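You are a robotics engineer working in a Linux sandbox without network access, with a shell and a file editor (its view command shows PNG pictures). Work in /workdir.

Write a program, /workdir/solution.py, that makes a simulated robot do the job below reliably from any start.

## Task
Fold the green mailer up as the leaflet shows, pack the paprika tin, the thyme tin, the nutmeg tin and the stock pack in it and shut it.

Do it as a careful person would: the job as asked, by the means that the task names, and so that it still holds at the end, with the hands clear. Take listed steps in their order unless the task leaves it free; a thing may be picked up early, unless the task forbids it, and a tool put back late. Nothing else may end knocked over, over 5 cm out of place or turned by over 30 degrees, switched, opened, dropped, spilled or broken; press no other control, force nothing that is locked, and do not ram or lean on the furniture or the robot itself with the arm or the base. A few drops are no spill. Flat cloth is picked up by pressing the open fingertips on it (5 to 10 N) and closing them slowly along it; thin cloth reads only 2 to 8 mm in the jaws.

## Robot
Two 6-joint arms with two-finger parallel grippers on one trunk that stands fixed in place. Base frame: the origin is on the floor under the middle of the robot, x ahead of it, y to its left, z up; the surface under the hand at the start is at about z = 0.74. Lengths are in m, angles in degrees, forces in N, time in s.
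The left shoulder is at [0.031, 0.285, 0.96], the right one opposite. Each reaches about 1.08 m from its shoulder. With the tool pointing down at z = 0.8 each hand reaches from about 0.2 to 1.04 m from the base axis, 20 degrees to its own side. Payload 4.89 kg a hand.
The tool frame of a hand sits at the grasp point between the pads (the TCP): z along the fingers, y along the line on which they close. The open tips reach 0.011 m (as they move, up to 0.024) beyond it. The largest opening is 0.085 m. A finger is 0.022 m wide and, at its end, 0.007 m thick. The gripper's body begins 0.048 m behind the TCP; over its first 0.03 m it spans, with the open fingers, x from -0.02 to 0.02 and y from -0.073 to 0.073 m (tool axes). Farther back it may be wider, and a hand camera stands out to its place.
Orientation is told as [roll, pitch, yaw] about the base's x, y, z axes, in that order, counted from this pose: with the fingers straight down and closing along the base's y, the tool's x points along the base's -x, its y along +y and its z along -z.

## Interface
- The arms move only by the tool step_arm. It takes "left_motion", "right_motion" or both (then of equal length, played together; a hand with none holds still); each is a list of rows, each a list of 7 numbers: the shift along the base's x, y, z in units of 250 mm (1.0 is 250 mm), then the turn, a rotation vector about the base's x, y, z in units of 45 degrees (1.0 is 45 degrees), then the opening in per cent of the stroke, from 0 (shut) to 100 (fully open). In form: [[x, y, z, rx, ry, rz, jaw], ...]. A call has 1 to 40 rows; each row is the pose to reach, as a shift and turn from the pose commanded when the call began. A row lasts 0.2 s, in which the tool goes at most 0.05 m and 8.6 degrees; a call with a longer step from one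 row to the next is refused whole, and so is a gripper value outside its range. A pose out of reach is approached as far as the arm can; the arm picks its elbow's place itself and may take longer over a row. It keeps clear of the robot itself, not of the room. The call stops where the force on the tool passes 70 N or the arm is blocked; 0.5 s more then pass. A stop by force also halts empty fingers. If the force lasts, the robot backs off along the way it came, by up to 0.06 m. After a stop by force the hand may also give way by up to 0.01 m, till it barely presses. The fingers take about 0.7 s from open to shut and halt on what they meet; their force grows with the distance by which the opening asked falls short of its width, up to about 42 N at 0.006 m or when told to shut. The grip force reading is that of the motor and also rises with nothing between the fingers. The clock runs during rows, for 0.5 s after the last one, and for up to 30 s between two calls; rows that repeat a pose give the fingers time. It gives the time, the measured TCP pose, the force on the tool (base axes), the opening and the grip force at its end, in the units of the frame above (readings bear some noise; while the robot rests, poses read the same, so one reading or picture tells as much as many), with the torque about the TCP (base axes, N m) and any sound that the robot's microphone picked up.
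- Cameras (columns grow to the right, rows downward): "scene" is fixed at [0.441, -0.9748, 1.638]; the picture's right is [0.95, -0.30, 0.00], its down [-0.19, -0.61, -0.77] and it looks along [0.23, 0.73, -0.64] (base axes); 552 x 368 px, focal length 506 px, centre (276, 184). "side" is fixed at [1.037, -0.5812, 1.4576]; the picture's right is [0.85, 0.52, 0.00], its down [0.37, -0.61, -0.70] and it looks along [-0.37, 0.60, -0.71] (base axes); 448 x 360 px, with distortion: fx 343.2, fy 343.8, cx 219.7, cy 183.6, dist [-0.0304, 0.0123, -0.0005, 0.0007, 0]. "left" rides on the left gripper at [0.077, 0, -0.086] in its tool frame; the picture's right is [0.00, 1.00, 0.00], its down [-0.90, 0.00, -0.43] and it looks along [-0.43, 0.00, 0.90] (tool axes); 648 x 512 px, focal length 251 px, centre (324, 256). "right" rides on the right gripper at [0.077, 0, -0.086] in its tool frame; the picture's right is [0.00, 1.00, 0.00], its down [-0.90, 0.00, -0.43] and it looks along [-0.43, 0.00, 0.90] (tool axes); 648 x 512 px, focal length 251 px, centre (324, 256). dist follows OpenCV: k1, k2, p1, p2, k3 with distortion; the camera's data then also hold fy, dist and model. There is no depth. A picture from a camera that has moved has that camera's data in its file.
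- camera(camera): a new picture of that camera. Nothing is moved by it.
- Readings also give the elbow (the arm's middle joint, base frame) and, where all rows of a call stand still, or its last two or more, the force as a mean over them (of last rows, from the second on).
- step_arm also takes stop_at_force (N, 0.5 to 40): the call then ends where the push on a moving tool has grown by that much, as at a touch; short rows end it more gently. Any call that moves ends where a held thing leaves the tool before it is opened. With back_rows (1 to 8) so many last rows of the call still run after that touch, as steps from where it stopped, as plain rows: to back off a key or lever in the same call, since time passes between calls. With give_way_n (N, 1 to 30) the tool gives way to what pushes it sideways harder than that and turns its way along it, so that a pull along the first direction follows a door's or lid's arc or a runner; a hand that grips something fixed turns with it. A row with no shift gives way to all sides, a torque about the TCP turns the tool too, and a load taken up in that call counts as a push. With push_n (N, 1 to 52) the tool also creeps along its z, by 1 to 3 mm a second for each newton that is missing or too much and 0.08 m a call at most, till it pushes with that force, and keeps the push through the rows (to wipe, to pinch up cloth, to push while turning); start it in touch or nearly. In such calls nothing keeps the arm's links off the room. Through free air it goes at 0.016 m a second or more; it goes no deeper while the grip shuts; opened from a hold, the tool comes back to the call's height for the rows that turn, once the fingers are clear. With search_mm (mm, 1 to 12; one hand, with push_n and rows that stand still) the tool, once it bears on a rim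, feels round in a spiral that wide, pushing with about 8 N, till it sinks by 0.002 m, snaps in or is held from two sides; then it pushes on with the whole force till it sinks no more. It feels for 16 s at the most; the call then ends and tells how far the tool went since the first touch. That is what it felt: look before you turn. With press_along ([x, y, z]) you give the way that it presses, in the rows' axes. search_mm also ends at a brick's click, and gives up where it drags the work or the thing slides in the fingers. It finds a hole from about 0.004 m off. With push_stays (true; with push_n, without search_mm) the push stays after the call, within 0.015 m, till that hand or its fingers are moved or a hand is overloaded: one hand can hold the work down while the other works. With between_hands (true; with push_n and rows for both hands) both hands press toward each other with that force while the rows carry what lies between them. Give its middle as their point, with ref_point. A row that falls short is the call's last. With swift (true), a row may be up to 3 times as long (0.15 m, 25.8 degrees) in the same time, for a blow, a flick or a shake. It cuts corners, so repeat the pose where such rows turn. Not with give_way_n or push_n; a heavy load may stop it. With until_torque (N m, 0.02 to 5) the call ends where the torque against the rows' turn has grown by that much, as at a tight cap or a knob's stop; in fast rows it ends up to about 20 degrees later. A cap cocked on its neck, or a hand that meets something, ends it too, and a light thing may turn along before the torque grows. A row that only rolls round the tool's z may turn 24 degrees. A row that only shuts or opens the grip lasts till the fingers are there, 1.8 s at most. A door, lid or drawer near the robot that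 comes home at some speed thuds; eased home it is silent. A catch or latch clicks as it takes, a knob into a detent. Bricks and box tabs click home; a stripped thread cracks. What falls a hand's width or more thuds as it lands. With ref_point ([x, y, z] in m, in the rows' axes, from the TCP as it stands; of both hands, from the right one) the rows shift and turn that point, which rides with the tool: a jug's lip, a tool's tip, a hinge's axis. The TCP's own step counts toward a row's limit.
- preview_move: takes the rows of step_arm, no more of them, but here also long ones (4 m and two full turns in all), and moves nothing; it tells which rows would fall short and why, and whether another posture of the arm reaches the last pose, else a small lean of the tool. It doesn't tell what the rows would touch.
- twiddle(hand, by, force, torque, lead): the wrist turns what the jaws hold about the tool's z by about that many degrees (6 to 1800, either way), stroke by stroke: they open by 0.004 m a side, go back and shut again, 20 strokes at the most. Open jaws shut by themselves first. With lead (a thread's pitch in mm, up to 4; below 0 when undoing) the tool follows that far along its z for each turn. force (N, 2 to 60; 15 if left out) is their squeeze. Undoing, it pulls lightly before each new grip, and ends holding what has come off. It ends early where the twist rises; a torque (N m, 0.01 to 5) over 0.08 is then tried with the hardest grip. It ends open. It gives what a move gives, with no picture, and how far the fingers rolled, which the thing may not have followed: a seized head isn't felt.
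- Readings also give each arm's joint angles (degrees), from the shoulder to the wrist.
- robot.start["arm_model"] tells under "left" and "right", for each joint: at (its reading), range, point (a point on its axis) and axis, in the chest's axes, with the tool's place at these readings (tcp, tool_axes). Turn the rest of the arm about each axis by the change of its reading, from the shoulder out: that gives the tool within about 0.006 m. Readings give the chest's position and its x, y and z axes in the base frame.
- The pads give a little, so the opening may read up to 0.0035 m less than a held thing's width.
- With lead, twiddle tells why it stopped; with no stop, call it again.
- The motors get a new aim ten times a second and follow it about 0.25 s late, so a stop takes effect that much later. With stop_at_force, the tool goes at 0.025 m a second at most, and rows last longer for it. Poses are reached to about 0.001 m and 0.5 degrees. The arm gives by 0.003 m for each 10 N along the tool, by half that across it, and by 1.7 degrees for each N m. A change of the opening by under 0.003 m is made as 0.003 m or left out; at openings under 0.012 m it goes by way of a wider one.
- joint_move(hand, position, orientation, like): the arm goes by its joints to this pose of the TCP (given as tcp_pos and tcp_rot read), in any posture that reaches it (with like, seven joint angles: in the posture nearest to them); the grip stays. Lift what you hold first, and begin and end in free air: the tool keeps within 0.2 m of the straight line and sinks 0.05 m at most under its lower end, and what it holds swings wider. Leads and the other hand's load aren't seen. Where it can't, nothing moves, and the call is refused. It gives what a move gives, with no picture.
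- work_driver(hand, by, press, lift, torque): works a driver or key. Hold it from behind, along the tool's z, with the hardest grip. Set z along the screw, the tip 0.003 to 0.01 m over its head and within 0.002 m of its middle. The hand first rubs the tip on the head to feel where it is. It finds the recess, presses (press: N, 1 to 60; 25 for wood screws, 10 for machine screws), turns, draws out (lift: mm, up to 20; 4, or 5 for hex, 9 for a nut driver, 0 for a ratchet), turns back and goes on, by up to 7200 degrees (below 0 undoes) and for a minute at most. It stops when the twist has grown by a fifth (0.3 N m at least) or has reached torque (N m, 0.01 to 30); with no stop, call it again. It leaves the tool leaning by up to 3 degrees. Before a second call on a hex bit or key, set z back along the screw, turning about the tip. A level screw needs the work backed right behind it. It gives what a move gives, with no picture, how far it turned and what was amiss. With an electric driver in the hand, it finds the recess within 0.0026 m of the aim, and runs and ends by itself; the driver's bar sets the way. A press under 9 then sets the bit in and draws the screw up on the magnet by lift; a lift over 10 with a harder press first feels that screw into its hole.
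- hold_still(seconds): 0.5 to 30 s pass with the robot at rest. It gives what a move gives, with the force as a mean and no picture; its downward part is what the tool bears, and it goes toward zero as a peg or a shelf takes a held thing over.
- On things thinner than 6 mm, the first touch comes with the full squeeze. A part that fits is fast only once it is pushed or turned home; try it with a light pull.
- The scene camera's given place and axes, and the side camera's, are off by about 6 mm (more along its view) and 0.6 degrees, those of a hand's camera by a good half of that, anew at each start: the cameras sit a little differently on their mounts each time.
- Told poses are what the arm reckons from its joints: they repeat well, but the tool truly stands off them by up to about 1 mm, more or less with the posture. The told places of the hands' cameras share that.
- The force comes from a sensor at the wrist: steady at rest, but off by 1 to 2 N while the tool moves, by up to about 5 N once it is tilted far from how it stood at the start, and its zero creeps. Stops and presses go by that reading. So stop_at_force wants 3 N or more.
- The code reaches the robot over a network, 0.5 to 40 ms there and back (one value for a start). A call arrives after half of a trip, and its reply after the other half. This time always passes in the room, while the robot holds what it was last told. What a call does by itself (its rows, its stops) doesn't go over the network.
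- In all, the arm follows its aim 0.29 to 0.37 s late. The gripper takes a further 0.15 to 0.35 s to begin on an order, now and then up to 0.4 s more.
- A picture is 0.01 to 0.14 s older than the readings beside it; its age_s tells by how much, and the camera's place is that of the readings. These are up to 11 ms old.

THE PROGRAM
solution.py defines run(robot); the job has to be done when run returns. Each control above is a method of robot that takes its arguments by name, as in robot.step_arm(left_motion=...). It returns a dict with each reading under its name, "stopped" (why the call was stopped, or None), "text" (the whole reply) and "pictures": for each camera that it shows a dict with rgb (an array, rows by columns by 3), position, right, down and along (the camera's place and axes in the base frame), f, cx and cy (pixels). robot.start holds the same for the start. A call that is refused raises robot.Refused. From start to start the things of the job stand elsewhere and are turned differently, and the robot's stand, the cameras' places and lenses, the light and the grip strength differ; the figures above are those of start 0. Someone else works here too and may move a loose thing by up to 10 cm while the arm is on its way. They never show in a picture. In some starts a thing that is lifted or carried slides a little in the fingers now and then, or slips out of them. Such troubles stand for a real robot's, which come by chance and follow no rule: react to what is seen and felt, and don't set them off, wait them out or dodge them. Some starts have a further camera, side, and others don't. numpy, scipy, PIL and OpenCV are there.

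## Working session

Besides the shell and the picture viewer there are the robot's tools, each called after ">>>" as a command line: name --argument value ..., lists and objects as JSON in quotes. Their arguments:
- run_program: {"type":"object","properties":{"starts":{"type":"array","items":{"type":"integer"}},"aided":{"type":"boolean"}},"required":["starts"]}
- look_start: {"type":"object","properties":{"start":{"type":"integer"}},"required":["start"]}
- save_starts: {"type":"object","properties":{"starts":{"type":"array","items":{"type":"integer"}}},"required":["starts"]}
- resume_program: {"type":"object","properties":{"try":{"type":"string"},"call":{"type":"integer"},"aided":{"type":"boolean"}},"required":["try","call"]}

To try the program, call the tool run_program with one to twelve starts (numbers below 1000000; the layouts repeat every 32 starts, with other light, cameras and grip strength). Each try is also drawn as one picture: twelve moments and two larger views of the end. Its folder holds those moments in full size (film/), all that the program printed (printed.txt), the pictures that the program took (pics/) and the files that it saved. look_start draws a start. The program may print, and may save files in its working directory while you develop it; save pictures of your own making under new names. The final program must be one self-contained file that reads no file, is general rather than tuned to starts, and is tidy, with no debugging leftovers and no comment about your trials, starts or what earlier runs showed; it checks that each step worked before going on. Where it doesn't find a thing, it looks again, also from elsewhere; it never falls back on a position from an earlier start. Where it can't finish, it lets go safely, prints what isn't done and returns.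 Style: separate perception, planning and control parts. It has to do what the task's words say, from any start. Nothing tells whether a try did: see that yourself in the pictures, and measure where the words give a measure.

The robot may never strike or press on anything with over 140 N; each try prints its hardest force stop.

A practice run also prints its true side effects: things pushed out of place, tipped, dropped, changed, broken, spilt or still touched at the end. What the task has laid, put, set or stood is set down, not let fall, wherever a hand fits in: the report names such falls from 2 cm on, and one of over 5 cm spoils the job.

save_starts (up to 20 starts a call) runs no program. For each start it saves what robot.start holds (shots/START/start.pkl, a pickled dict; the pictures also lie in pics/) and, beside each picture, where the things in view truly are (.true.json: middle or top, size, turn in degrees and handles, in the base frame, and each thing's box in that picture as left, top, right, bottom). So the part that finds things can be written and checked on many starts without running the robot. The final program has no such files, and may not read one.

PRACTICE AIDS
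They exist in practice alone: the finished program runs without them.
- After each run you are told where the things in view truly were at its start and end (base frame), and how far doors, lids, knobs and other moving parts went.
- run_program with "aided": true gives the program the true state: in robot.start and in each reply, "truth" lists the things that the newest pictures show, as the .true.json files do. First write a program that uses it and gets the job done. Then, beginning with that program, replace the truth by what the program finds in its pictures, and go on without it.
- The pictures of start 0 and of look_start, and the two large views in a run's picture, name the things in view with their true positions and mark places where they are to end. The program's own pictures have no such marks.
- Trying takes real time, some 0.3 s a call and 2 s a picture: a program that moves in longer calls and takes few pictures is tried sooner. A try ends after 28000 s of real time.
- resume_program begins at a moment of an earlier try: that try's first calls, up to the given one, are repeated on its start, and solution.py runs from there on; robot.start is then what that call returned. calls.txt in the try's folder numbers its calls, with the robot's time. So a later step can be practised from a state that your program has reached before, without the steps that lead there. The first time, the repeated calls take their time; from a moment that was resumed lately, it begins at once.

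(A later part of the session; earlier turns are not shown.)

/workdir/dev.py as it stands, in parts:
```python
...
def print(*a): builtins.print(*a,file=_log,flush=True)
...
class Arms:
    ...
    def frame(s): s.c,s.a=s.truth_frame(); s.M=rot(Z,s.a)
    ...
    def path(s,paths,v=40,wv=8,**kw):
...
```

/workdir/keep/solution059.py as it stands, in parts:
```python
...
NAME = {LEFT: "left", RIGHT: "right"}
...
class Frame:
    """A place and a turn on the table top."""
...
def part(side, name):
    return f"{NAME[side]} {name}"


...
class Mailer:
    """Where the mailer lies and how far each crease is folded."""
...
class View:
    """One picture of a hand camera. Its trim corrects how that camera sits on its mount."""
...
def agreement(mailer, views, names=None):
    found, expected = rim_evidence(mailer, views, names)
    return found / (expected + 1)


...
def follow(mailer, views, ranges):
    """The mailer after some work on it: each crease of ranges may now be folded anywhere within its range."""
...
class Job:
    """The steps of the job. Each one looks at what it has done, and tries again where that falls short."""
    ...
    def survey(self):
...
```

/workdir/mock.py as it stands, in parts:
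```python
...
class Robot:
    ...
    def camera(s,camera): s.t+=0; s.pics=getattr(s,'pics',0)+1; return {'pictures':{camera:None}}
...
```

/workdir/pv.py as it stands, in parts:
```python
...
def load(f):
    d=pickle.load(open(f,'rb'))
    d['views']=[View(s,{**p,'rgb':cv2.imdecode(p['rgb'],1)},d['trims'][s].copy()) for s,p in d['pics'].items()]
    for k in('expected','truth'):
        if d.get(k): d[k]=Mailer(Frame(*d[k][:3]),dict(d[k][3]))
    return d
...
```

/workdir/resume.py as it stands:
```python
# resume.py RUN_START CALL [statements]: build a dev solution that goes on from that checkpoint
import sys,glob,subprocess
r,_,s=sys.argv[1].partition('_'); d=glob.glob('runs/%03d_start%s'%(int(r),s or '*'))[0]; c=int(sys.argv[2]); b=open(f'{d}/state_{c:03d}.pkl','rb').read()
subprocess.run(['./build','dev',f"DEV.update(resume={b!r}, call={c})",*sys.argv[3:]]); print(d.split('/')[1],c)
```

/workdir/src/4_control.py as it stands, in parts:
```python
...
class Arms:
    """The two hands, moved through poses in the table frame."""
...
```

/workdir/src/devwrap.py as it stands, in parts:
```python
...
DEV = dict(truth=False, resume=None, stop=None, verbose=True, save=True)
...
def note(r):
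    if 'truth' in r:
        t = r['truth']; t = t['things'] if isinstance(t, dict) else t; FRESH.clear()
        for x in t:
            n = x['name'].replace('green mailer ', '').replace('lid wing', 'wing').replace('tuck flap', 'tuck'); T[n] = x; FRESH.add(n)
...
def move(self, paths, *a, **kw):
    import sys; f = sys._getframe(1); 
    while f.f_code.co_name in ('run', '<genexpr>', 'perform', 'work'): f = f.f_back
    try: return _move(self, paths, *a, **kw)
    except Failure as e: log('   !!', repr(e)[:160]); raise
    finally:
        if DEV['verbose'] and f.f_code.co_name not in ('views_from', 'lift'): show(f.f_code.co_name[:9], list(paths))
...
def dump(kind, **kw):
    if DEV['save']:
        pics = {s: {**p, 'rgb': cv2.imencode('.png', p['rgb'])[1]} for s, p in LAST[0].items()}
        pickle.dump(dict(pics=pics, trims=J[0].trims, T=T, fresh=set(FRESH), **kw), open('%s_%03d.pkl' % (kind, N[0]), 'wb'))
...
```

```bash
cd /workdir; cat src/1_geometry.py; sed -n 1,140p src/3_planning.py
```

```text
"""Fold a roll-end mailer, pack three tins and a stock pack in it and shut it.

Lengths are in mm, angles in degrees and forces in N. The table frame has x to the robot's right,
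y away from it and z up from the table top. The mailer's frame lies in the middle of its floor,
with y toward the lid. A side is -1 (left) or +1 (right), for the mailer and for the hands alike.
"""
from contextlib import contextmanager, suppress
from dataclasses import dataclass, field, replace

import cv2
import numpy as np
from scipy.optimize import least_squares
from scipy.spatial.transform import Rotation

# ======================================================================================
# Geometry
# ======================================================================================

LEFT, RIGHT = -1, 1
SIDES = (LEFT, RIGHT)
NAME = {LEFT: "left", RIGHT: "right"}
X, Y, Z = np.eye(3)
TABLE_HEIGHT = 740.0
BASE_TO_TABLE = np.array([[0.0, -1, 0], [1, 0, 0], [0, 0, 1]])
OPEN = 85.0
CARD = 3.0
WORK_LINE = 15.0  # The mailer is worked on at this x, which keeps the left wrist off the wall.


class Failure(Exception):
    """A step could not be brought to its end."""


def vec(*values):
    return np.array(values, float)


def cos_sin(angle):
    return vec(np.cos(np.radians(angle)), np.sin(np.radians(angle)))


def turn(axis, angle):
    return cv2.Rodrigues(np.asarray(axis, float) * np.radians(angle))[0]


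def wrap(angle, period=360):
    return (angle + period / 2) % period - period / 2


def table_point(base_point):
    return BASE_TO_TABLE @ (1000 * np.asarray(base_point, float)) - TABLE_HEIGHT * Z


def tip_reach(opening):
    """How far the fingertips stand beyond the TCP at this opening."""
    return np.sqrt(57.5**2 - (opening / 2 - 5.7) ** 2) - 33.2


def attitude(spin=0.0, right=0.0, back=0.0):
    """Tool axes: upright with the jaws along x and the camera in front, then spun and leant."""
    upright = np.array([[0.0, -1, 0], [-1, 0, 0], [0, 0, -1]])
    return turn(X, -back) @ turn(Y, right) @ turn(Z, spin) @ upright


@dataclass(frozen=True)
class Frame:
    """A place and a turn on the table top."""

    x: float = 0.0
    y: float = 0.0
    yaw: float = 0.0

    @property
    def axes(self):
        return turn(Z, self.yaw)

    @property
    def origin(self):
        return vec(self.x, self.y, 0)

    def outward(self, points):
        return np.asarray(points, float) @ self.axes.T + self.origin

    def inward(self, points):
        return (np.asarray(points, float) - self.origin) @ self.axes


# ---- The die-cut blank ----------------------------------------------------------------

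@dataclass(frozen=True)
class Panel:
    """A convex piece of the flat blank; a positive fold about its crease raises it."""

    outline: list
    parent: str = None
    crease: tuple = None
    axis: tuple = None


def blank_pattern():
    def band(half_width, start, end):
        return [(-half_width, start), (half_width, start), (half_width, end), (-half_width, end)]

    tuck = [(88, 231.5), (88, 266), (83, 278), (70, 284)]
    panels = {
        "floor": Panel(band(103.3, -59, 59)),
        "front wall": Panel(band(100, -117, -59), "floor", (0, -59), (-1, 0)),
        "back wall": Panel(band(100, 59, 117), "floor", (0, 59), (1, 0)),
        "lid": Panel(band(92, 117, 231.5), "back wall", (0, 117), (1, 0)),
        "tuck": Panel(tuck + [(-x, y) for x, y in tuck[::-1]], "lid", (0, 231.5), (1, 0)),
    }
    ear = [(100, 63), (151, 63), (155, 67), (155, 100), (132, 113), (100, 115)]
    flaps = {
        "front ear": ("front wall", [(x, -y) for x, y in ear]),
        "back ear": ("back wall", ear),
        "outer wall": ("floor", [(103.3, -60), (161.4, -60), (161.4, 60), (103.3, 60)]),
        "wall top": ("outer wall", [(161.4, -56), (168.1, -56), (168.1, 56), (161.4, 56)]),
        "inner wall": ("wall top", [(168.1, -56), (224.5, -53.5), (224.5, 53.5), (168.1, 56)]),
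        "wing": ("lid", [(92, 120), (104, 123), (114, 130), (126, 144), (141, 168), (141, 208), (92, 225)]),
    }
    for side in SIDES:
        for name, (parent, outline) in flaps.items():
            outline = [(side * x, y) for x, y in outline]
            parent = part(side, parent) if parent in flaps else parent
            panels[part(side, name)] = Panel(outline, parent, (outline[0][0], 0), (0, -side))
    return panels


def part(side, name):
    return f"{NAME[side]} {name}"


PANELS = blank_pattern()


@dataclass(frozen=True)
class Mailer:
    """Where the mailer lies and how far each crease is folded."""

    frame: Frame = Frame()
    folds: dict = field(default_factory=dict)

    def fold(self, name):
        return self.folds.get(name, 0.0)

    def folded(self, changes):
        return replace(self, folds={**self.folds, **changes})

    def placements(self):
        """For each panel, the rotation and shift that take it from the pattern to the table frame."""
        placed = {"floor": (self.frame.axes, self.frame.origin + CARD / 2 * Z)}
        for name, panel in PANELS.items():
            if panel.parent:
                rotation, shift = placed[panel.parent]
                own, crease = turn((*panel.axis, 0), self.fold(name)), vec(*panel.crease, 0)
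                placed[name] = (rotation @ own, rotation @ (crease - own @ crease) + shift)
        return placed

    def corners(self):
        """The corners of each panel's slab."""
        return [np.array([(x, y, z) for x, y in PANELS[name].outline for z in (-CARD / 2, CARD / 2)])
                @ rotation.T + shift for name, (rotation, shift) in self.placements().items()]


# ---- The things to pack ---------------------------------------------------------------

STOCK = "stock pack"
# The range of each thing's hue, and its least saturation.
COLOURS = {"paprika tin": (-15, 15, 0.3), "thyme tin": (-115, -25, 0.14),
           "nutmeg tin": (17, 35, 0.27), STOCK: (36, 58, 0.4)}
TIN_SIZE, STOCK_SIZE = vec(48, 48, 20), vec(64, 32, 19)


@dataclass(frozen=True)
class Footprint:
    """A rectangle on the table, grown by a radius."""

    frame: Frame
    half: tuple
    radius: float = 0.0

    def gap(self, points):
        """The least distance from these points to it; below 0 for one inside."""
        beyond = np.abs(self.frame.inward(points)[:, :2]) - self.half
        return np.min(np.linalg.norm(np.maximum(beyond, 0), axis=1) + np.minimum(beyond.max(axis=1), 0)) - self.radius


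@dataclass(frozen=True)
class Thing:
    """A tin or the stock pack, whose long side lies along its frame's x. It is sure if its whole outline was seen."""

    name: str
    frame: Frame
    sure: bool = False

    @property
    def size(self):
        return STOCK_SIZE if self.name == STOCK else TIN_SIZE

    @property
    def place(self):
        return vec(self.frame.x, self.frame.y)

    @property
    def footprint(self):
        if self.name == STOCK:
            return Footprint(self.frame, self.size[:2] / 2)
        return Footprint(self.frame, (0, 0), self.size[0] / 2)

    def corners(self, foot=0.0):
        if self.name == STOCK:
            rim = [self.size[:2] / 2 * (x, y) for x in np.linspace(-1, 1, 7) for y in (-1, 0, 1)]
        else:
            rim = [self.size[0] / 2 * cos_sin(angle) for angle in range(0, 360, 12)]
        return self.frame.outward([(*point, foot + z) for z in (0, self.size[2]) for point in rim])


# ======================================================================================
# Planning
# ======================================================================================

BALL = 5.5  # Shut fingertips are nearly a ball, whose middle lies so far up the fingers.


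@dataclass(frozen=True)
class Pose:
    """A hand's TCP, its tool axes and the opening of its jaws."""

    point: np.ndarray
    axes: np.ndarray
    opening: float

    def on(self, frame):
        return Pose(frame.outward(self.point), frame.axes @ self.axes, self.opening)

    def shifted(self, x=0.0, y=0.0, z=0.0):
        return replace(self, point=self.point + (x, y, z))

    def withdrawn(self, distance):
        return replace(self, point=self.point - distance * self.axes[:, 2])

    def opened(self, opening):
        return replace(self, opening=min(max(opening, 0.0), OPEN))


@dataclass(frozen=True)
class Stroke:
    """Poses passed in one go, at so many mm and degrees a row; it may end at a force or with a pause."""

    poses: list
    step: float = 40.0
    swing: float = 8.0
    dwell: float = 0.0
    stop: float = None

    def on(self, frame):
        return replace(self, poses=[pose.on(frame) for pose in self.poses])


@dataclass(frozen=True)
class Hold:
    """A hand that comes straight down from a height and keeps the mailer pressed on the table."""

    side: int
    touch: Pose
    height: float
    force: float = 35.0


def tip(point, axes, opening=0.0, inset=0.0):
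    """The pose that brings the fingertips' middle, or a point so far up the fingers, to this point."""
    return Pose(vec(*point) - (tip_reach(opening) - inset) * axes[:, 2], axes, opening)


def ball(point, axes):
    return tip(point, axes, inset=BALL)


def turn_between(start, end):
    """The rotation vector from one attitude to another, by the way round that does not wind the wrist up."""
    quaternions = (Rotation.from_matrix(axes @ attitude().T).as_quat() for axes in (start, end))
    first, second = (quaternion * np.copysign(1, quaternion[3]) for quaternion in quaternions)
    axis = first[3] * second[:3] - second[3] * first[:3] + np.cross(first[:3], second[:3])
    sine = np.linalg.norm(axis)
    return 2 * np.degrees(np.arctan2(sine, first @ second)) * axis / max(sine, 1e-12)


def rows_along(aims, paths, step, swing):
    """The rows that take one or both hands from their aims through their paths, in step with each other."""
    rows, last = [], {side: aims[side] for side in paths}
    for index in range(max(map(len, paths.values()))):
        goals = {side: path[min(index, len(path) - 1)] for side, path in paths.items()}
        shifts = {side: goals[side].point - last[side].point for side in paths}
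        turns = {side: turn_between(last[side].axes, goals[side].axes) for side in paths}
        count = int(np.ceil(max(1, *(np.linalg.norm(shift) / step for shift in shifts.values()),
                                *(np.linalg.norm(angle) / swing for angle in turns.values()))))
        rows += [{side: Pose(last[side].point + share * shifts[side], turn(turns[side], share) @ last[side].axes,
                             goals[side].opening) for side in paths} for share in np.arange(1, count + 1) / count]
        last = goals
    return rows


# ---- Places to look from --------------------------------------------------------------

def table_lookout(side, number):
    """Poses high over the table, in the table frame."""
    x, y, z, spin, lean = [(270, 730, 250, 90, -20), (190, 690, 250, -40, 0), (220, 580, 260, 0, 0),
                           (250, 790, 250, 30, -5)][number]
    return tip((side * x, y, z), attitude(side * spin, side * lean), OPEN)


LOOKOUTS = [((215, -20, 150), 0, 35, -8), ((235, 10, 200), 0, 25, 0), ((190, -45, 190), 0, 25, -10),
            ((200, 40, 140), -70, 0, 0), ((115, 10, 110), 0, 0, 0), ((135, 40, 130), 90, 0, 0)]


def mailer_lookout(side, number=0):
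    """Poses beside the mailer, in its frame. Each step starts and ends at the first one.

    The last three, spun to different sides, show how the camera sits on its mount.
    """
    (x, y, z), spin, lean, back = LOOKOUTS[number]
    return tip((side * x, y, z), attitude(side * spin, side * lean, back), OPEN)


# ---- Sliding the blank ----------------------------------------------------------------

@dataclass(frozen=True)
class Berth:
    """How the mailer is to lie at the table's edge, and where the two hands press to slide it there."""

    overhang: float
    pivot: np.ndarray
    radius: float
    slack: float

    def goal(self, edge):
        return Frame(*edge.outward((0, self.overhang, 0))[:2], edge.yaw)

    def reached(self, frame, edge):
        ends = self.goal(edge).inward(frame.outward([(side * self.radius, 0, 0) for side in SIDES]))
        return np.abs(ends[:, 1]).max() < self.slack and abs(ends[:, 0].mean()) < 15 and ends[1, 0] > 0

    def pull(self, frame, edge):
        """The frames through which one pull takes the mailer; it is turned only near its goal."""
        start, end = frame.outward(self.pivot), self.goal(edge).outward(self.pivot)
        limit = 56 if np.linalg.norm(end - start) < 60 else 6
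        angle = np.clip(wrap(edge.yaw - frame.yaw), -limit, limit)
        shares = np.linspace(0, 1, 7)
        return [Frame(*(start + share * (end - start) - turn(Z, yaw) @ self.pivot)[:2], yaw)
                for share, yaw in zip(shares, frame.yaw + shares * angle)]

    def pressing_poses(self, side, frames):
        middle = (frames[0].yaw + frames[-1].yaw) / 2
        return [tip(frame.outward(self.pivot) + (*side * self.radius * cos_sin(frame.yaw - middle), CARD),
                    attitude(frame.yaw - middle), 24) for frame in frames]
```

```bash
cd /workdir; cat src/2_perception.py | sed -n 1,260p; ls runs/059_start343/pics | head -60 | tr '\n' ' '; cat runs/059_start343/pics/473_left.json
```

```text
# ======================================================================================
# Perception
# ======================================================================================

# The part of a hand camera's picture that the open gripper hides, in units of the focal length.
GRIPPER_SHADOW = [(0, 0.65), (0.41, 0.65), (0.28, 0.35), (0.29, 0.12), (0.51, 0.12), (0.66, 0.35),
                  (0.94, 0.44), (1.6, 0.95), (1.6, 1.5), (0, 1.5)]


class View:
    """One picture of a hand camera. Its trim corrects how that camera sits on its mount."""

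    def __init__(self, side, picture, trim):
        self.side, self.trim = side, trim
        self.position = table_point(picture["position"])
        self.axes = np.array([picture[key] for key in ("right", "down", "along")]) @ BASE_TO_TABLE.T
        self.focal = vec(picture["f"], picture.get("fy", picture["f"]))
        self.middle = vec(picture["cx"], picture["cy"]) - 0.5
        self.distortion = picture.get("dist")
        rgb = cv2.GaussianBlur(np.asarray(picture["rgb"], np.float32), (0, 0), 0.6)
        self.clear = np.zeros(rgb.shape[:2], np.float32)
        self.clear[3:-3, 3:-3] = 1
        for side in SIDES:
            shadow = np.array(GRIPPER_SHADOW) * (side, 1) * self.focal + self.middle
            cv2.fillPoly(self.clear, [np.round(shadow).astype(np.int32)], 0)
        self.rgb = self._balanced(rgb)
        red, green, blue = cv2.split(self.rgb)
        self.excess = np.minimum(green - red, 4 * (green - blue) + 20)
        self.tint = self.excess / (green + red + 20)
        self.green = np.clip((self.tint - 0.1) / 0.12, 0, 1)

    def _balanced(self, rgb):
        """The picture with the colour cast of its bright, pale parts taken out."""
        pixels = rgb[::4, ::4][self.clear[::4, ::4] > 0]
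        pale = pixels[pixels.min(axis=1) >= np.percentile(pixels.min(axis=1), 70)]
        white = np.median(pale, axis=0) + 1
        return rgb * (white.mean() / white)

    @property
    def eye(self):
        return self.position + self.trim[:3] @ self.axes

    def project(self, points):
        axes = cv2.Rodrigues(np.radians(self.trim[3:]))[0] @ self.axes
        local = (np.asarray(points, float) - self.eye) @ axes.T
        flat = local[..., :2] / np.maximum(local[..., 2:], 1.0)
        if self.distortion is not None:
            k1, k2, p1, p2, k3 = self.distortion
            x, y = np.clip(flat[..., 0], -2, 2), np.clip(flat[..., 1], -2, 2)
            r2 = x * x + y * y
            radial = 1 + r2 * (k1 + r2 * (k2 + r2 * k3))
            flat = np.stack([x * radial + 2 * p1 * x * y + p2 * (r2 + 2 * x * x),
                             y * radial + 2 * p2 * x * y + p1 * (r2 + 2 * y * y)], axis=-1)
        return np.clip(flat * self.focal + self.middle, -5000, 5000)

    def scale(self, point):
        """Pixels for each mm at this point."""
        return self.focal[0] / ((point - self.eye) @ self.axes[2])

    def hue_mask(self, name):
        """The pixels that have the colour of this thing."""
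        rgb = cv2.GaussianBlur(self.rgb, (0, 0), 0.8)
        hue, _, value = cv2.split(cv2.cvtColor(rgb, cv2.COLOR_RGB2HSV))
        low, high, least = COLOURS[name]
        vivid = value - rgb.min(axis=2) > least * (value + 12)
        return (vivid & (wrap(hue) > low) & (wrap(hue) < high)) * self.clear


def sample(image, pixels):
    """The image's values at a two-dimensional array of pixel places; 0 outside of it."""
    return cv2.remap(image, pixels.astype(np.float32), None, cv2.INTER_LINEAR)


def table_grid(xs, ys, z=0.0):
    x, y = np.meshgrid(xs, ys)
    return np.stack([x, y, np.full(x.shape, z)], axis=-1)


def fused(views, images, points, default=0.0):
    """The mean of the images at these points, over the views that show them."""
    total, weight = 0.2 * default, 0.2
    for view, image in zip(views, images):
        pixels = view.project(points)
        seen = sample(view.clear, pixels)
        total, weight = total + seen * sample(image, pixels), weight + seen
    return total / weight


# ---- The table's front edge -----------------------------------------------------------

def find_table_edge(views):
    """A frame on the table's front edge: the straight line where the floor gives way to the top."""
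    xs, ys = np.arange(-450.0, 451, 10), np.arange(380.0, 700)
    best_score, best = 0.03, None
    for yaw in np.arange(-4, 4.1, 0.25):
        points = Frame(yaw=yaw).outward(table_grid(xs, ys))
        steps = []
        for view in views:
            pixels = view.project(points)
            usable = cv2.erode(sample(view.clear * (view.green < 0.3), pixels), np.ones((17, 1))) > 0.99
            light = np.log(sample(view.rgb.min(axis=2), pixels) + 10)
            kernel = np.float32([[-1], [-1], [-2], [-3], [-4], [0], [4], [3], [2], [1], [1]]) / 11
            steps.append(np.where(usable, np.clip(cv2.filter2D(light, -1, kernel), -0.4, 0.4), np.nan))
        steps = np.hstack(steps)
        scores = np.nansum(steps, axis=1) / (np.isfinite(steps).sum(axis=1) + 40)
        if scores.max() > best_score:
            best_score, best = scores.max(), (ys[scores.argmax()], yaw)
    return best and Frame(*Frame(yaw=best[1]).outward((WORK_LINE, best[0], 0))[:2], best[1])


# ---- The mailer -----------------------------------------------------------------------

def half_planes(outline):
    """Outward normals and offsets of a convex outline's sides."""
    corners = np.array(outline, float)
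    normals = (np.roll(corners, -1, axis=0) - corners)[:, ::-1] * (1, -1)
    normals /= np.linalg.norm(normals, axis=1, keepdims=True)
    normals *= np.sign(np.sum(normals * (corners - corners.mean(axis=0)), axis=1, keepdims=True))
    return normals, np.sum(normals * corners, axis=1)


BOUNDS = [half_planes(panel.outline) for panel in PANELS.values()]


def within(index, points, margin=0.0):
    normals, offsets = BOUNDS[index]
    return np.all(points[..., :2] @ normals.T < offsets + margin, axis=-1)


def rim_samples(spacing=6.0):
    """Points along all panels' rims: panel number, place, outward normal, and whether the rim is cut."""
    owners, places, normals = [], [], []
    for index, panel in enumerate(PANELS.values()):
        corners = np.array(panel.outline, float)
        for start, end, normal in zip(corners, np.roll(corners, -1, axis=0), BOUNDS[index][0]):
            count = max(1, round(np.linalg.norm(end - start) / spacing))
            for share in (np.arange(count) + 0.5) / count:
                owners.append(index)
                places.append((*(start + share * (end - start)), 0))
                normals.append((*normal, 0))
    places, normals = np.array(places), np.array(normals)
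    creased = np.any([within(index, places + 0.8 * normals) for index in range(len(PANELS))], axis=0)
    return np.array(owners), places, normals, ~creased


RIM_OWNER, RIM_PLACE, RIM_NORMAL, RIM_CUT = rim_samples()


def stacked_placements(mailer):
    placed = mailer.placements()
    return np.array([placed[name][0] for name in PANELS]), np.array([placed[name][1] for name in PANELS])


def place_points(placements, owners, points):
    rotations, shifts = placements
    return np.einsum("nij,nj->ni", rotations[owners], points) + shifts[owners]


@dataclass
class Rim:
    """The rim points at which a view should show green giving way to another colour."""

    view: View
    owners: np.ndarray
    points: np.ndarray
    normals: np.ndarray
    seen_at: np.ndarray = None
    found: np.ndarray = None

    def misses(self, placements):
        """How far, in pixels, the model's rim lies from the rim that was seen."""
        pixels = self.view.project(place_points(placements, self.owners, self.points))
        return np.sum((pixels - self.seen_at) * self.normals, axis=1)[self.found]


def visible_rim(mailer, view):
    rotations, shifts = placements = stacked_placements(mailer)
    eyes = np.einsum("nji,nj->ni", rotations, view.eye - shifts)
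    points = RIM_PLACE + np.outer(np.sign(eyes[RIM_OWNER, 2]), CARD / 2 * Z)
    places = place_points(placements, RIM_OWNER, points)
    pixels = view.project(places)
    along = view.project(place_points(placements, RIM_OWNER, points + np.cross(Z, RIM_NORMAL))) - pixels
    across = view.project(place_points(placements, RIM_OWNER, points + RIM_NORMAL)) - pixels
    normals = along[:, ::-1] * (1, -1) / (np.linalg.norm(along, axis=1, keepdims=True) + 1e-9)
    normals *= np.sign(np.sum(normals * across, axis=1, keepdims=True))

    sight = eyes[RIM_OWNER] - points
    distance = np.linalg.norm(sight, axis=1)
    usable = np.abs(sight[:, 2]) > 0.12 * distance
    for index, eye in enumerate(eyes):
        local = (places - shifts[index]) @ rotations[index]
        beyond = local[:, 2] * eye[2] < 0
        crossing = local + (eye - local) * (local[:, 2:] / (local[:, 2:] - eye[2] + 1e-9))
        usable &= ~(beyond & within(index, crossing, 1.5) & (RIM_OWNER != index))

    silhouette = np.zeros(view.clear.shape, np.uint8)
    for corners in mailer.corners():
        cv2.fillConvexPoly(silhouette, cv2.convexHull(np.round(view.project(corners)).astype(np.int32)), 1)
    on_outline = sample(silhouette, (pixels + 3.5 * normals)[None])[0] == 0
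    cut_width = CARD * np.sum(sight * RIM_NORMAL, axis=1) / distance**2 * view.focal[0]
    usable &= on_outline | (RIM_CUT & (cut_width > 1.0))
    usable &= sample(view.clear, pixels[None])[0] > 0.99
    return Rim(view, RIM_OWNER[usable], points[usable], normals[usable], pixels[usable])


def traced_rim(mailer, view, reach):
    """The visible rim, each point moved to the nearest end of the green within so many pixels."""
    rim = visible_rim(mailer, view)
    rim.found = np.zeros(len(rim.owners), bool)
    if len(rim.owners):
        offsets = np.arange(-reach - 3, reach + 3.1, 0.5)
        pixels = rim.seen_at[:, None] + offsets[None, :, None] * rim.normals[:, None]
        tint, excess = sample(view.tint, pixels), sample(view.excess, pixels)
        inside = np.maximum(tint[:, 2:-10], tint[:, :-12])
        outside = np.min([tint[:, 8:-4], tint[:, 10:-2], tint[:, 12:]], axis=0)
        drop = excess[:, 4:-8] - excess[:, 8:-4]
        peak = (drop >= np.roll(drop, 1, axis=1)) & (drop >= np.roll(drop, -1, axis=1))
        peak[:, [0, -1]] = False
        ends = peak & (drop > 3) & (inside > 0.15) & (outside < 0.62 * inside)
        merit = ends * np.sqrt(np.abs(drop)) / (1 + (offsets[6:-6] / reach) ** 2)
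        best, rows = np.clip(merit.argmax(axis=1), 1, drop.shape[1] - 2), np.arange(len(drop))
        before, top, after = (drop[rows, best + k] for k in (-1, 0, 1))
        shift = offsets[6:-6][best] + 0.25 * (after - before) / np.maximum(2 * top - before - after, 1e-3)
        rim.found = ends.any(axis=1)
        rim.seen_at = rim.seen_at + (shift * rim.found)[:, None] * rim.normals
    return rim


def rim_evidence(mailer, views, names=None, reach=2):
    """How many rim points of these panels the views bear out, and how many they should show."""
    wanted = [index for index, name in enumerate(PANELS) if names is None or name in names]
    found = np.concatenate([rim.found[np.isin(rim.owners, wanted)]
                            for rim in (traced_rim(mailer, view, reach) for view in views)])
    return found.sum(), len(found)


def agreement(mailer, views, names=None):
    found, expected = rim_evidence(mailer, views, names)
    return found / (expected + 1)


def support(mailer, views, names=None, reach=2):
    """The rim points that are borne out count for a fit, and the others against it."""
    found, expected = rim_evidence(mailer, views, names, reach)
    return found - 0.45 * expected


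def best_fit(mailers, views):
    return max(mailers, key=lambda mailer: support(mailer, views))


def refine(mailer, views, creases=(), trims=(), reaches=(10, 6, 4, 3)):
    """Fit the mailer's place, these creases and, in place, these camera trims to the rims seen."""
    start = np.concatenate([[mailer.frame.x, mailer.frame.y, mailer.frame.yaw],
                            [mailer.fold(name) for name in creases], *trims])
    spread = np.concatenate([[20, 20, 10], np.full(len(creases), 6), *([4, 4, 4, 0.6, 0.6, 0.6] for _ in trims)])

    def unpack(values):
000_left.json 000_left.png 000_right.json 000_right.png 000_scene.json 000_scene.png 000_side.json 000_side.png 002_left.json 002_left.png 003_right.json 003_right.png 006_left.json 006_left.png 007_right.json 007_right.png 010_left.json 010_left.png 011_right.json 011_right.png 013_left.json 013_left.png 014_right.json 014_right.png 017_left.json 017_left.png 018_right.json 018_right.png 020_left.json 020_left.png 021_right.json 021_right.png 024_left.json 024_left.png 025_right.json 025_right.png 028_left.json 028_left.png 043_right.json 043_right.png 059_right.json 059_right.png 071_left.json 071_left.png 072_right.json 072_right.png 074_left.json 074_left.png 075_right.json 075_right.png 078_left.json 078_left.png 079_right.json 079_right.png 087_left.json 087_left.png 088_right.json 088_right.png 097_left.json 097_left.png {"position": [0.5412, 0.2595, 0.9584], "right": [0.0787, 0.8206, -0.566], "down": [0.8455, 0.2459, 0.474], "along": [0.5281, -0.5159, -0.6745], "f": 251.0, "cx": 324.0, "cy": 256.0, "age_s": 0.048}
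```

```bash
cd /workdir; sed -n 470,524p src/3_planning.py; grep -n "_HOLD =" -B1 -A2 src/3_planning.py; grep -A22 "=== 9" runs/049_start35/log.txt
```

```text
    """The hand that draws a stray thing toward its slot, the pose in which it presses on its top, and the shift."""
    side = int(np.sign(thing.frame.x if abs(thing.frame.x) > 30 else slot.place[0]))
    spot = np.clip(thing.place, (-58, -28), (58, 32))
    shift = slot.place - thing.place
    shift[0] = side * max(side * shift[0], -25 - side * spot[0])
    tilt = np.interp(max(spot[1], slot.place[1]), [-16, 24], [10, 20])
    return side, tip((*spot, CARD + thing.size[2]), attitude(0, 0, -tilt), 16), shift


def blocks_lid(thing):
    """Whether a thing in the mailer lies where the tuck or a wing will slide down."""
    corners = thing.corners()
    return np.abs(corners[:, 0]).max() > 88 or corners[:, 1].min() < -51


def inside_lookout(number):
    return tip(((0, 45, -45)[number], 0, 180), attitude(), OPEN)


# ---- The lid --------------------------------------------------------------------------

def tuck_fold(rest, top):
    """The right hand pinches the upright lid's tuck flap from the side and turns it forward."""
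    def at(fold, opening=0.0, x=58):
        c, s = cos_sin(fold)
        return tip((x, 60 - 30 * s, 174 + 30 * c), attitude(fold - 90, 90), opening)

    back = 0.6 * top
    return [Stroke([tip((230, 20, 170), attitude(-45, 45), 50), at(rest, 50, 170), at(rest, 50)]),
            Stroke([at(rest)] * 4),
            Stroke([at(fold) for fold in np.linspace(rest, top, 9)[1:]], swing=5, dwell=4),
            Stroke([at(fold) for fold in np.linspace(top, back, 4)[1:]], swing=5),
            Stroke([at(back, 30)] * 3 + [at(back, 30, 170)])]


def wing_fold(side, gap):
    """Open jaws sweep a wing forward and round, and pinch it toward the lid till they are this far apart."""
    axes = attitude(-side * 90, side * 70)

    def at(x, front, opening=50.0):
        return tip((side * x, front + opening / 2, 110), axes, opening)

    def on_wing(fold):
        c, s = cos_sin(fold)
        return at(92 + 38 * c + 1.5 * s + np.interp(fold, [0, 60], [-6, 2]),
                  59 - 38 * s + 1.5 * c + np.interp(fold, [0, 60, 100, 130], [7, 5, 1, 0]))

    return [Stroke([tip((side * 195, 50, 140), attitude(-side * 70, side * 55), 50), at(175, 80), at(124, 80)]),
            Stroke([on_wing(fold) for fold in range(0, 121, 15)], step=8),
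            Stroke([at(66, 25, 36)] * 3, step=8),
            Stroke([at(60, 35, 26)] * 3, step=8),
            Stroke([at(58, 61 - gap, gap)] * 3, step=8, dwell=5),
            Stroke([at(60, 28, 40)] * 2 + [at(75, 25), at(110, 25), at(165, 25)], step=20)]


165-
166:LID_HOLD = Hold(LEFT, tip((-25, -10, CARD), attitude(0, 0, -25), OPEN), 40, 25)
167:FLAP_HOLD = Hold(LEFT, tip((-150, -25, CARD), attitude(-90, -35), 45), 90)
168:FRONT_WALL_HOLD = Hold(LEFT, tip((-35, 12, CARD), attitude(0, 0, -8), OPEN), 95)
169:SHUTTING_HOLD = rim_hold(RIGHT, -39)  # Near the front, where the wing comes down last.
170-
171-
=== 9 shut the lid #394 t708 wall 1118
#395 holding t710 r(97,-39,73)F(-1,0,-0)w0 M(1,0,-0.2)
#396 holding t712 r(98,-39,64)F(-2,0,1)w0 M(1,0,-0.2)
#397 press t713 r(98,-39,63)F(-2,-3,12)w0 M(1,0,-0.2)
#398 shut_lid t718 l(-0,31,152)F(0,0,0)w85 M(1,0,-0.2)
#399 shut_lid t721 l(-0,-43,142)F(1,1,3)w85 M(1,0,0.2) L=42
#400 shut_lid t722 l(-1,-33,134)F(1,1,2)w66 M(1,0,0.2)
#401 shut_lid t723 l(-1,-32,128)F(-0,1,2)w63 M(1,0,0.3)
#402 shut_lid t724 l(-1,-30,119)F(-0,1,2)w60 M(1,0,0.3) T=75
#403 shut_lid t726 l(-0,-26,112)F(1,-1,2)w56 M(1,0,0.3) L=46 T=88
   stopped #404 stopped in row 2 (left hand): the held thing left the tool; the commanded pose is now the measured one
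   stopped #405 stopped in row 1 (left hand): the held thing left the tool; the commanded pose is now the measured one
#406 shut_lid t729 l(-0,-23,105)F(-2,-2,3)w50 M(1,0,0.3) L=50 T=99
#407 shut_lid t730 l(-0,-21,98)F(-1,-3,4)w48 M(1,0,0.3) L=53 T=109
#408 shut_lid t732 l(0,-21,92)F(-0,-4,8)w54 M(1,0,0.3) L=57
#409 shut_lid t732 l(0,-23,84)F(1,-3,7)w54 M(1,0,0.3) L=64
#410 shut_lid t734 l(0,-26,79)F(-1,-3,7)w54 M(1,0,0.3) L=70 T=102
#412 shut_lid t737 r(209,-40,150)F(-1,-0,-1)w85 M(-0,1,-0.5) FW=90
#413 shut_lid t738 l(0,-40,76)F(0,0,0)w85 M(-0,-1,-0.5) L=75
#414 shut_lid t739 l(-0,-42,68)F(1,1,4)w85 M(-0,-1,-0.5) L=80 T=98
#415 shut_lid t740 l(-0,-42,111)F(0,1,-0)w85 M(-0,-1,-0.5)
LOOK #418 ag 0.85 at(12,640,5.5) err(-0.9,0.1,0.3) L=80/80? T=93/98? RIW=92/86
#419 press_lid t750 l(-0,-45,95)F(-0,1,-0)w0 M(1,-0,-0.5)
```

```bash
cd /workdir; ./build; cat > replay_state.py <<'EOF'
# replay_state.py RUNDIR LEFTPIC CALL : rebuild trims/edge/mailer of a plain run from its pictures -> state pickle
import sys, glob, json, pickle, numpy as np
from PIL import Image
sys.path.insert(0,'.')
import importlib.util
spec=importlib.util.spec_from_file_location('S','keep/solution059.py'); S=importlib.util.module_from_spec(spec); sys.modules['S']=S; spec.loader.exec_module(S)
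d=sys.argv[1]
def pic(n):
    p=json.load(open(f'{d}/pics/{n}.json')); p['rgb']=np.array(Image.open(f'{d}/pics/{n}.png').convert('RGB')); return p
names=sorted(x.split('/')[-1][:-4] for x in glob.glob(f'{d}/pics/*.png') if not x.split('/')[-1].startswith('000'))
job=S.Job.__new__(S.Job); job.trims={s:np.zeros(6) for s in S.SIDES}
job.first_views=[S.View(s,pic('000_'+S.NAME[s]),job.trims[s]) for s in S.SIDES]
job.mailer=S.Mailer(S.Frame(0,730,0)); job.edge=None; job.things={}; job.packed={}
it=iter(names)
def views_from(poses):
    out=[]
    for s in poses:
        n=next(it); assert S.NAME[s] in n,(n,s); out.append(S.View(s,pic(n),job.trims[s]))
    return out
job.views_from=views_from
job.find_things=lambda *a: None
job.survey(); print(job.edge, job.trims)
k=int(sys.argv[2]); vs=[S.View(-1,pic('%03d_left'%k),job.trims[-1]),S.View(1,pic('%03d_right'%(k+1)),job.trims[1])]
f={'back wall':90,'front wall':90,'tuck':60,'left wing':90,'right wing':90}
for s in S.SIDES:
    f.update({S.part(s,n):v for n,v in {'front ear':90,'back ear':90,'outer wall':90,'wall top':88,'inner wall':92}.items()})
m=S.Mailer(S.Frame(15,max(job.edge.y+88,640),S.BOX_YAW),f)
m=S.follow(m,vs,{'lid':(-8,8),'tuck':(0,100),'left wing':(0,112),'right wing':(0,112),'back wall':(84,94)})
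print(m.frame,{k:round(v,1) for k,v in m.folds.items() if k in('lid','tuck','left wing','right wing','back wall')},S.agreement(m,vs))
st=dict(number=9,mailer=(m.frame.x,m.frame.y,m.frame.yaw,dict(m.folds)),edge=(job.edge.x,job.edge.y,job.edge.yaw),trims=job.trims,T={},things={},packed={})
pickle.dump(st,open(f'{d}/state_%03d.pkl'%int(sys.argv[3]),'wb'))
EOF
python3 replay_state.py runs/059_start343 473 425; sed -n 385,420p runs/059_start343/calls.txt | tr '\n' ';'
```

```text
Frame(x=np.float64(15.0), y=np.float64(560.0), yaw=np.float64(0.0)) {-1: array([-2.22862668, -1.64063608,  1.65246184, -0.06012219,  0.1924177 ,
       -0.14663969]), 1: array([-1.37837197,  2.72654923, -1.02149188, -0.06430058, -0.48624857,
       -0.33553543])}
Frame(x=np.float64(13.768678954348097), y=np.float64(648.1315623203911), yaw=np.float64(5.3090031346855)) {'back wall': np.float64(88.7), 'tuck': np.float64(58.4), 'left wing': np.float64(93.5), 'right wing': np.float64(92.6), 'lid': np.float64(1.9)} 0.8319783197831978
385 704.1 s step_arm;386 706.0 s step_arm;387 707.0 s step_arm;388 712.2 s step_arm;389 713.7 s step_arm;390 719.3 s step_arm;391 723.8 s hold_still;392 727.2 s step_arm;393 729.8 s step_arm;394 730.9 s step_arm;395 733.4 s step_arm;396 733.5 s camera;397 733.5 s camera;398 736.4 s step_arm;399 738.4 s step_arm;400 739.3 s step_arm;401 743.2 s step_arm;402 747.5 s step_arm;403 749.1 s step_arm;404 750.4 s step_arm;405 752.4 s step_arm;406 757.9 s hold_still;407 760.2 s step_arm;408 761.4 s step_arm;409 764.9 s step_arm;410 764.9 s camera;411 765.0 s camera;412 767.4 s step_arm;413 769.4 s step_arm;414 770.3 s step_arm;415 775.3 s step_arm;416 779.7 s step_arm;417 781.2 s step_arm;418 782.5 s step_arm;419 783.8 s step_arm;420 789.4 s hold_still;
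```

```bash
cd /workdir; cat >> src/devwrap.py <<'EOF'
_move2 = Arms.move
def move2(self, paths, *a, **kw):
    try: return _move2(self, paths, *a, **kw)
    finally:
        for cam in DEV.get('film', ()):
            r = self.robot.camera(camera=cam); note(r); N[0] += 1; cv2.imwrite('f%03d_%s.png' % (N[0], cam), r['pictures'][cam]['rgb'][..., ::-1])
Arms.move = move2
EOF
sed -i "s/('run', '<genexpr>', 'perform', 'work')/('run', '<genexpr>', 'perform', 'work', 'move2')/" src/devwrap.py
python3 resume.py 59_343 425 "DEV.update(film=('side',))"
```

```text
059_start343 425
```

>>> resume_program --try "059_start343" --call 425 --aided true

```text
start 343: the program ran to its end; ended at 857 s after 55 calls; force stops 0; side effects: none; picture: runs/060_start343/film.png
truly, at the start (base frame, m): green mailer middle [0.738, 0.135, 0.741], turned -69.0 degrees; paprika tin middle [0.63, 0.438, 0.75], turned 107.0 degrees; green mailer inside top [0.741, 0.136, 0.743], turned -69.0 degrees; thyme tin middle [0.596, 0.348, 0.75], turned -169.0 degrees; nutmeg tin middle [0.784, -0.256, 0.75], turned 37.0 degrees; stock pack middle [0.843, -0.163, 0.749], turned -139.0 degrees; green mailer left front ear middle [0.612, 0.221, 0.741], turned to -0.0 degrees (shut 90.0, open 0.0); green mailer right front ear middle [0.702, -0.014, 0.741], turned to -0.0 degrees (shut 90.0, open 0.0); green mailer left inner wall middle [0.667, 0.318, 0.741], turned to 0.0 degrees (shut 90.0, open 0.0); green mailer left wall top middle [0.679, 0.288, 0.741], turned to 0.0 degrees (shut 90.0, open 0.0); green mailer left outer wall middle [0.69, 0.258, 0.741], turned to -0.0 degrees (shut 90.0, open 0.0); green mailer front wall middle [0.656, 0.103, 0.741], turned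 to 0.0 degrees (shut 90.0, open 0.0); green mailer right wall top middle [0.797, -0.019, 0.741], turned to 0.0 degrees (shut 90.0, open 0.0); green mailer right inner wall middle [0.808, -0.049, 0.741], turned to 0.0 degrees (shut 90.0, open 0.0); green mailer right outer wall middle [0.785, 0.011, 0.741], turned to -0.0 degrees (shut 90.0, open 0.0); green mailer left back ear middle [0.773, 0.283, 0.741], turned to 0.0 degrees (shut 90.0, open 0.0)
truly, at the end (base frame, m): green mailer right wall top middle [0.65, -0.113, 0.8], turned to 85.4 degrees (shut 90.0, open 0.0); green mailer left wall top middle [0.631, 0.086, 0.799], turned to 93.7 degrees (shut 90.0, open 0.0); green mailer right outer wall middle [0.651, -0.117, 0.771], turned to 89.5 degrees (shut 90.0, open 0.0); green mailer left outer wall middle [0.631, 0.09, 0.771], turned to 89.5 degrees (shut 90.0, open 0.0); green mailer right lid wing middle [0.649, -0.104, 0.778], turned to 92.0 degrees (shut 90.0, open 0.0); green mailer right inner wall middle [0.65, -0.109, 0.772], turned to 93.9 degrees (shut 90.0, open 0.0); green mailer left lid wing middle [0.632, 0.077, 0.778], turned to 94.0 degrees (shut 90.0, open 0.0); green mailer left inner wall middle [0.632, 0.082, 0.771], turned to 85.6 degrees (shut 90.0, open 0.0); green mailer lid middle [0.641, -0.013, 0.799], turned to 89.2 degrees (shut 90.0, open 0.0); green mailer tuck flap middle [0.585, -0.019, 0.773], turned to 90.4 degrees (shut 90.0, open 0.0); green mailer front wall middle [0.582, -0.019, 0.77], turned to 89.2 degrees (shut 90.0, open 0.0); green mailer back wall middle [0.699, -0.008, 0.771], turned to 91.2 degrees (shut 90.0, open 0.0)
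truly, parts that move: green mailer left front ear turns from 90 (shut) to 0 (open) degrees: -0 at the start, -46.6 to 153.7 on the way, 89.5 at the end; green mailer right front ear turns from 90 (shut) to 0 (open) degrees: -0 at the start, -46.6 to 151.5 on the way, 89.5 at the end; green mailer left inner wall turns from 90 (shut) to 0 (open) degrees: 0 at the start, 0 to 109.9 on the way, 85.6 at the end; green mailer left wall top turns from 90 (shut) to 0 (open) degrees: 0 at the start, -0.1 to 99.6 on the way, 93.7 at the end; green mailer left outer wall turns from 90 (shut) to 0 (open) degrees: -0 at the start, -0.1 to 90.4 on the way, 89.5 at the end; green mailer front wall turns from 90 (shut) to 0 (open) degrees: 0 at the start, -3.6 to 151.4 on the way, 89.2 at the end; green mailer right wall top turns from 90 (shut) to 0 (open) degrees: 0 at the start, 0 to 99 on the way, 85.4 at the end; green mailer right inner wall turns from 90 (shut) to 0 (open) degrees: 0 at the start, -0.1 to 103.3 on the way, 93.9 at the end
all done
```

```bash
cd /workdir; cat runs/060_start343/log.txt; ls runs/060_start343
```

```text
=== 9 shut the lid #426 t800 wall 936
#427 holding t802 r(97,-40,73)F(1,2,0)w0 M(-1,-0,0.0) FW=90 LFE=90 LOW=90 LWT=94 LIW=86 LW=94 RFE=90 RBE=90 ROW=90 RWT=85 RIW=94 RW=92
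#429 holding t804 r(97,-40,64)F(1,2,1)w0 M(-1,-0,-0.0) BW=90
#431 press t804 r(97,-40,63)F(1,-1,12)w0 M(-1,-0,-0.0)
#433 shut_lid t809 l(-0,31,152)F(0,-0,0)w85 M(-1,-0,0.1) T=59
#435 shut_lid t812 l(-0,-43,142)F(0,2,4)w85 M(-1,-0,0.1) L=42
#437 shut_lid t813 l(-1,-34,134)F(1,1,4)w66 M(-1,-0,0.1)
#439 shut_lid t816 l(-0,-32,126)F(0,1,4)w63 M(-1,-0,0.1) T=62
#441 shut_lid t817 l(-0,-29,118)F(-0,1,3)w59 M(-1,-0,0.1) T=76
#443 shut_lid t818 l(0,-26,112)F(0,-1,4)w54 M(-1,-0,0.1) L=46 T=88
   stopped #445 stopped in row 2 (left hand): the held thing left the tool; the commanded pose is now the measured one
#446 shut_lid t822 l(-0,-22,105)F(-1,-2,3)w48 M(-1,-0,0.1) L=49 T=102
#448 shut_lid t823 l(0,-21,99)F(1,-2,6)w49 M(-1,-0,0.1) L=53 T=106
#450 shut_lid t825 l(0,-21,91)F(1,-4,7)w53 M(-1,1,-0.2) L=58
#452 shut_lid t826 l(0,-23,84)F(-0,-3,8)w53 M(-1,1,-0.2) L=65
#454 shut_lid t828 l(0,-25,79)F(1,-0,6)w57 M(-1,1,-0.2) L=70 T=101
#458 shut_lid t832 r(209,-40,150)F(1,2,-0)w85 M(-1,1,-0.2)
#460 shut_lid t835 l(-0,-41,77)F(0,0,1)w85 M(-1,-7,-0.2) L=82 T=97
#462 shut_lid t836 l(0,-43,67)F(1,1,1)w85 M(-1,-7,-0.2)
#464 shut_lid t838 l(-0,-43,112)F(1,1,1)w85 M(-1,-7,-0.2)
   looked again
LOOK #469 ag 0.83 at(14,641,5.3) err(1.3,-0.2,-0.1) L=82/82? T=89/97? LIW=92/86
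#470 press_lid t848 l(-0,-44,95)F(-0,-0,1)w0 M(-1,0,-0.2) LBE=90
#472 press_lid t851 l(-0,-44,60)F(1,1,4)w0 M(-1,0,-0.2) L=89 T=90
#475 press_lid t854 l(-0,-44,120)F(0,-0,1)w0 M(-1,0,-0.2)
   looked again
LOOK #480 ag 0.84 at(14,641,5.4) err(0.8,-0.2,0.1) L=85/89? T=88/90? LIW=92/86
END #480 t857 wall 1026
calls.txt
f428_side.png
f430_side.png
f432_side.png
f434_side.png
f436_side.png
f438_side.png
f440_side.png
f442_side.png
f444_side.png
f447_side.png
f449_side.png
f451_side.png
f453_side.png
f455_side.png
f457_side.png
f459_side.png
f461_side.png
f463_side.png
f465_side.png
f467_side.png
f471_side.png
f473_side.png
f476_side.png
f478_side.png
film
film.png
log.txt
look_469.pkl
look_480.pkl
pics
printed.txt
solution.py
state_426.pkl
state_469.pkl
state_480.pkl
```

```bash
cd /workdir; cat > solution.py <<'EOF'
import cv2
def run(robot):
    s = robot.start
    print(s['stopped'])
    for k in ('left_tcp_pos','left_tcp_rot','left_force','left_width','left_gripper_force','right_tcp_pos','right_force'): print(k, s[k])
    for cam in ('side','scene','left','right'):
        r = robot.camera(camera=cam)
EOF
```

```text
(no output)
```

>>> resume_program --try "059_start343" --call 440 --aided true

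```text
start 343: the program ran to its end; ended at 829 s after 4 calls; force stops 0; side effects: spice box lid is still touched; spice box flap is still touched; spice box right side is still touched; spice box right roll is still touched; picture: runs/061_start343/film.png
truly, at the start (base frame, m): green mailer middle [0.738, 0.135, 0.741], turned -69.0 degrees; paprika tin middle [0.63, 0.438, 0.75], turned 107.0 degrees; green mailer inside top [0.741, 0.136, 0.743], turned -69.0 degrees; thyme tin middle [0.596, 0.348, 0.75], turned -169.0 degrees; nutmeg tin middle [0.784, -0.256, 0.75], turned 37.0 degrees; stock pack middle [0.843, -0.163, 0.749], turned -139.0 degrees; green mailer left front ear middle [0.612, 0.221, 0.741], turned to -0.0 degrees (shut 90.0, open 0.0); green mailer right front ear middle [0.702, -0.014, 0.741], turned to -0.0 degrees (shut 90.0, open 0.0); green mailer left inner wall middle [0.667, 0.318, 0.741], turned to 0.0 degrees (shut 90.0, open 0.0); green mailer left wall top middle [0.679, 0.288, 0.741], turned to 0.0 degrees (shut 90.0, open 0.0); green mailer left outer wall middle [0.69, 0.258, 0.741], turned to -0.0 degrees (shut 90.0, open 0.0); green mailer front wall middle [0.656, 0.103, 0.741], turned to 0.0 degrees (shut 90.0, open 0.0); green mailer right wall top middle [0.797, -0.019, 0.741], turned to 0.0 degrees (shut 90.0, open 0.0); green mailer right inner wall middle [0.808, -0.049, 0.741], turned to 0.0 degrees (shut 90.0, open 0.0); green mailer right outer wall middle [0.785, 0.011, 0.741], turned to -0.0 degrees (shut 90.0, open 0.0); green mailer left back ear middle [0.773, 0.283, 0.741], turned to 0.0 degrees (shut 90.0, open 0.0)
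truly, at the end (base frame, m): green mailer middle [0.649, -0.013, 0.741], turned -85.0 degrees; thyme tin middle [0.638, -0.071, 0.753], turned -165.0 degrees; stock pack middle [0.683, -0.032, 0.752], turned -84.0 degrees; green mailer tuck flap middle [0.594, -0.018, 0.819], turned to 96.9 degrees (shut 90.0, open 0.0); green mailer lid middle [0.653, -0.013, 0.822], turned to 65.8 degrees (shut 90.0, open 0.0); green mailer right lid wing middle [0.653, -0.104, 0.803], turned to 92.1 degrees (shut 90.0, open 0.0); green mailer right wall top middle [0.658, -0.113, 0.8], turned to 85.3 degrees (shut 90.0, open 0.0); green mailer right outer wall middle [0.658, -0.116, 0.771], turned to 89.5 degrees (shut 90.0, open 0.0); green mailer front wall middle [0.59, -0.019, 0.77], turned to 91.3 degrees (shut 90.0, open 0.0); green mailer left lid wing middle [0.635, 0.077, 0.803], turned to 94.0 degrees (shut 90.0, open 0.0); green mailer back wall middle [0.707, -0.007, 0.771], turned to 91.3 degrees (shut 90.0, open 0.0); green mailer left wall top middle [0.639, 0.087, 0.799], turned to 93.7 degrees (shut 90.0, open 0.0); green mailer left inner wall middle [0.639, 0.083, 0.771], turned to 85.5 degrees (shut 90.0, open 0.0); green mailer left outer wall middle [0.639, 0.09, 0.771], turned to 89.6 degrees (shut 90.0, open 0.0)
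truly, parts that move: green mailer left front ear turns from 90 (shut) to 0 (open) degrees: -0 at the start, -0 to -0 on the way, -0 at the end; green mailer right front ear turns from 90 (shut) to 0 (open) degrees: -0 at the start, -0 to -0 on the way, -0 at the end; green mailer left inner wall turns from 90 (shut) to 0 (open) degrees: 0 at the start, 0 to 85.5 on the way, 85.5 at the end; green mailer left wall top turns from 90 (shut) to 0 (open) degrees: 0 at the start, 0 to 93.8 on the way, 93.7 at the end; green mailer left outer wall turns from 90 (shut) to 0 (open) degrees: -0 at the start, -0 to 89.6 on the way, 89.6 at the end; green mailer front wall turns from 90 (shut) to 0 (open) degrees: 0 at the start, 0 to 91.3 on the way, 91.3 at the end; green mailer right wall top turns from 90 (shut) to 0 (open) degrees: 0 at the start, 0 to 85.3 on the way, 85.3 at the end; green mailer right inner wall turns from 90 (shut) to 0 (open) degrees: 0 at the start, 0 to 94 on the way, 93.9 at the end
None
left_tcp_pos [0.6217, -0.0163, 0.8404]
left_tcp_rot [3.2, -0.1, -84.4]
left_force [-1.3, 1.1, 10.7]
left_width 0.0593
left_gripper_force 10.5
right_tcp_pos [0.6195, -0.1298, 0.8204]
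right_force [-3.1, -0.8, 29.0]
```

```bash
cd /workdir; ls runs/061_start343/pics; python3 -c "
from PIL import Image
import glob
fs=sorted(glob.glob('runs/061_start343/pics/*.png')); fs=[f for f in fs if '/000' not in f][-4:]
print(fs)
W=Image.new('RGB',(1400,1100))
for i,f in enumerate(fs):
    im=Image.open(f).convert('RGB')
    if 'side' in f: im=im.crop((130,70,330,230)).resize((700,560),Image.BICUBIC)
    if 'scene' in f: im=im.crop((170,90,370,250)).resize((700,560),Image.BICUBIC)
    W.paste(im,((i%2)*700,(i//2)*570))
W.save('/tmp/m343.png')
"
```

```text
493_side.json
493_side.png
494_scene.json
494_scene.png
495_left.json
495_left.png
496_right.json
496_right.png
['runs/061_start343/pics/493_side.png', 'runs/061_start343/pics/494_scene.png', 'runs/061_start343/pics/495_left.png', 'runs/061_start343/pics/496_right.png']
```

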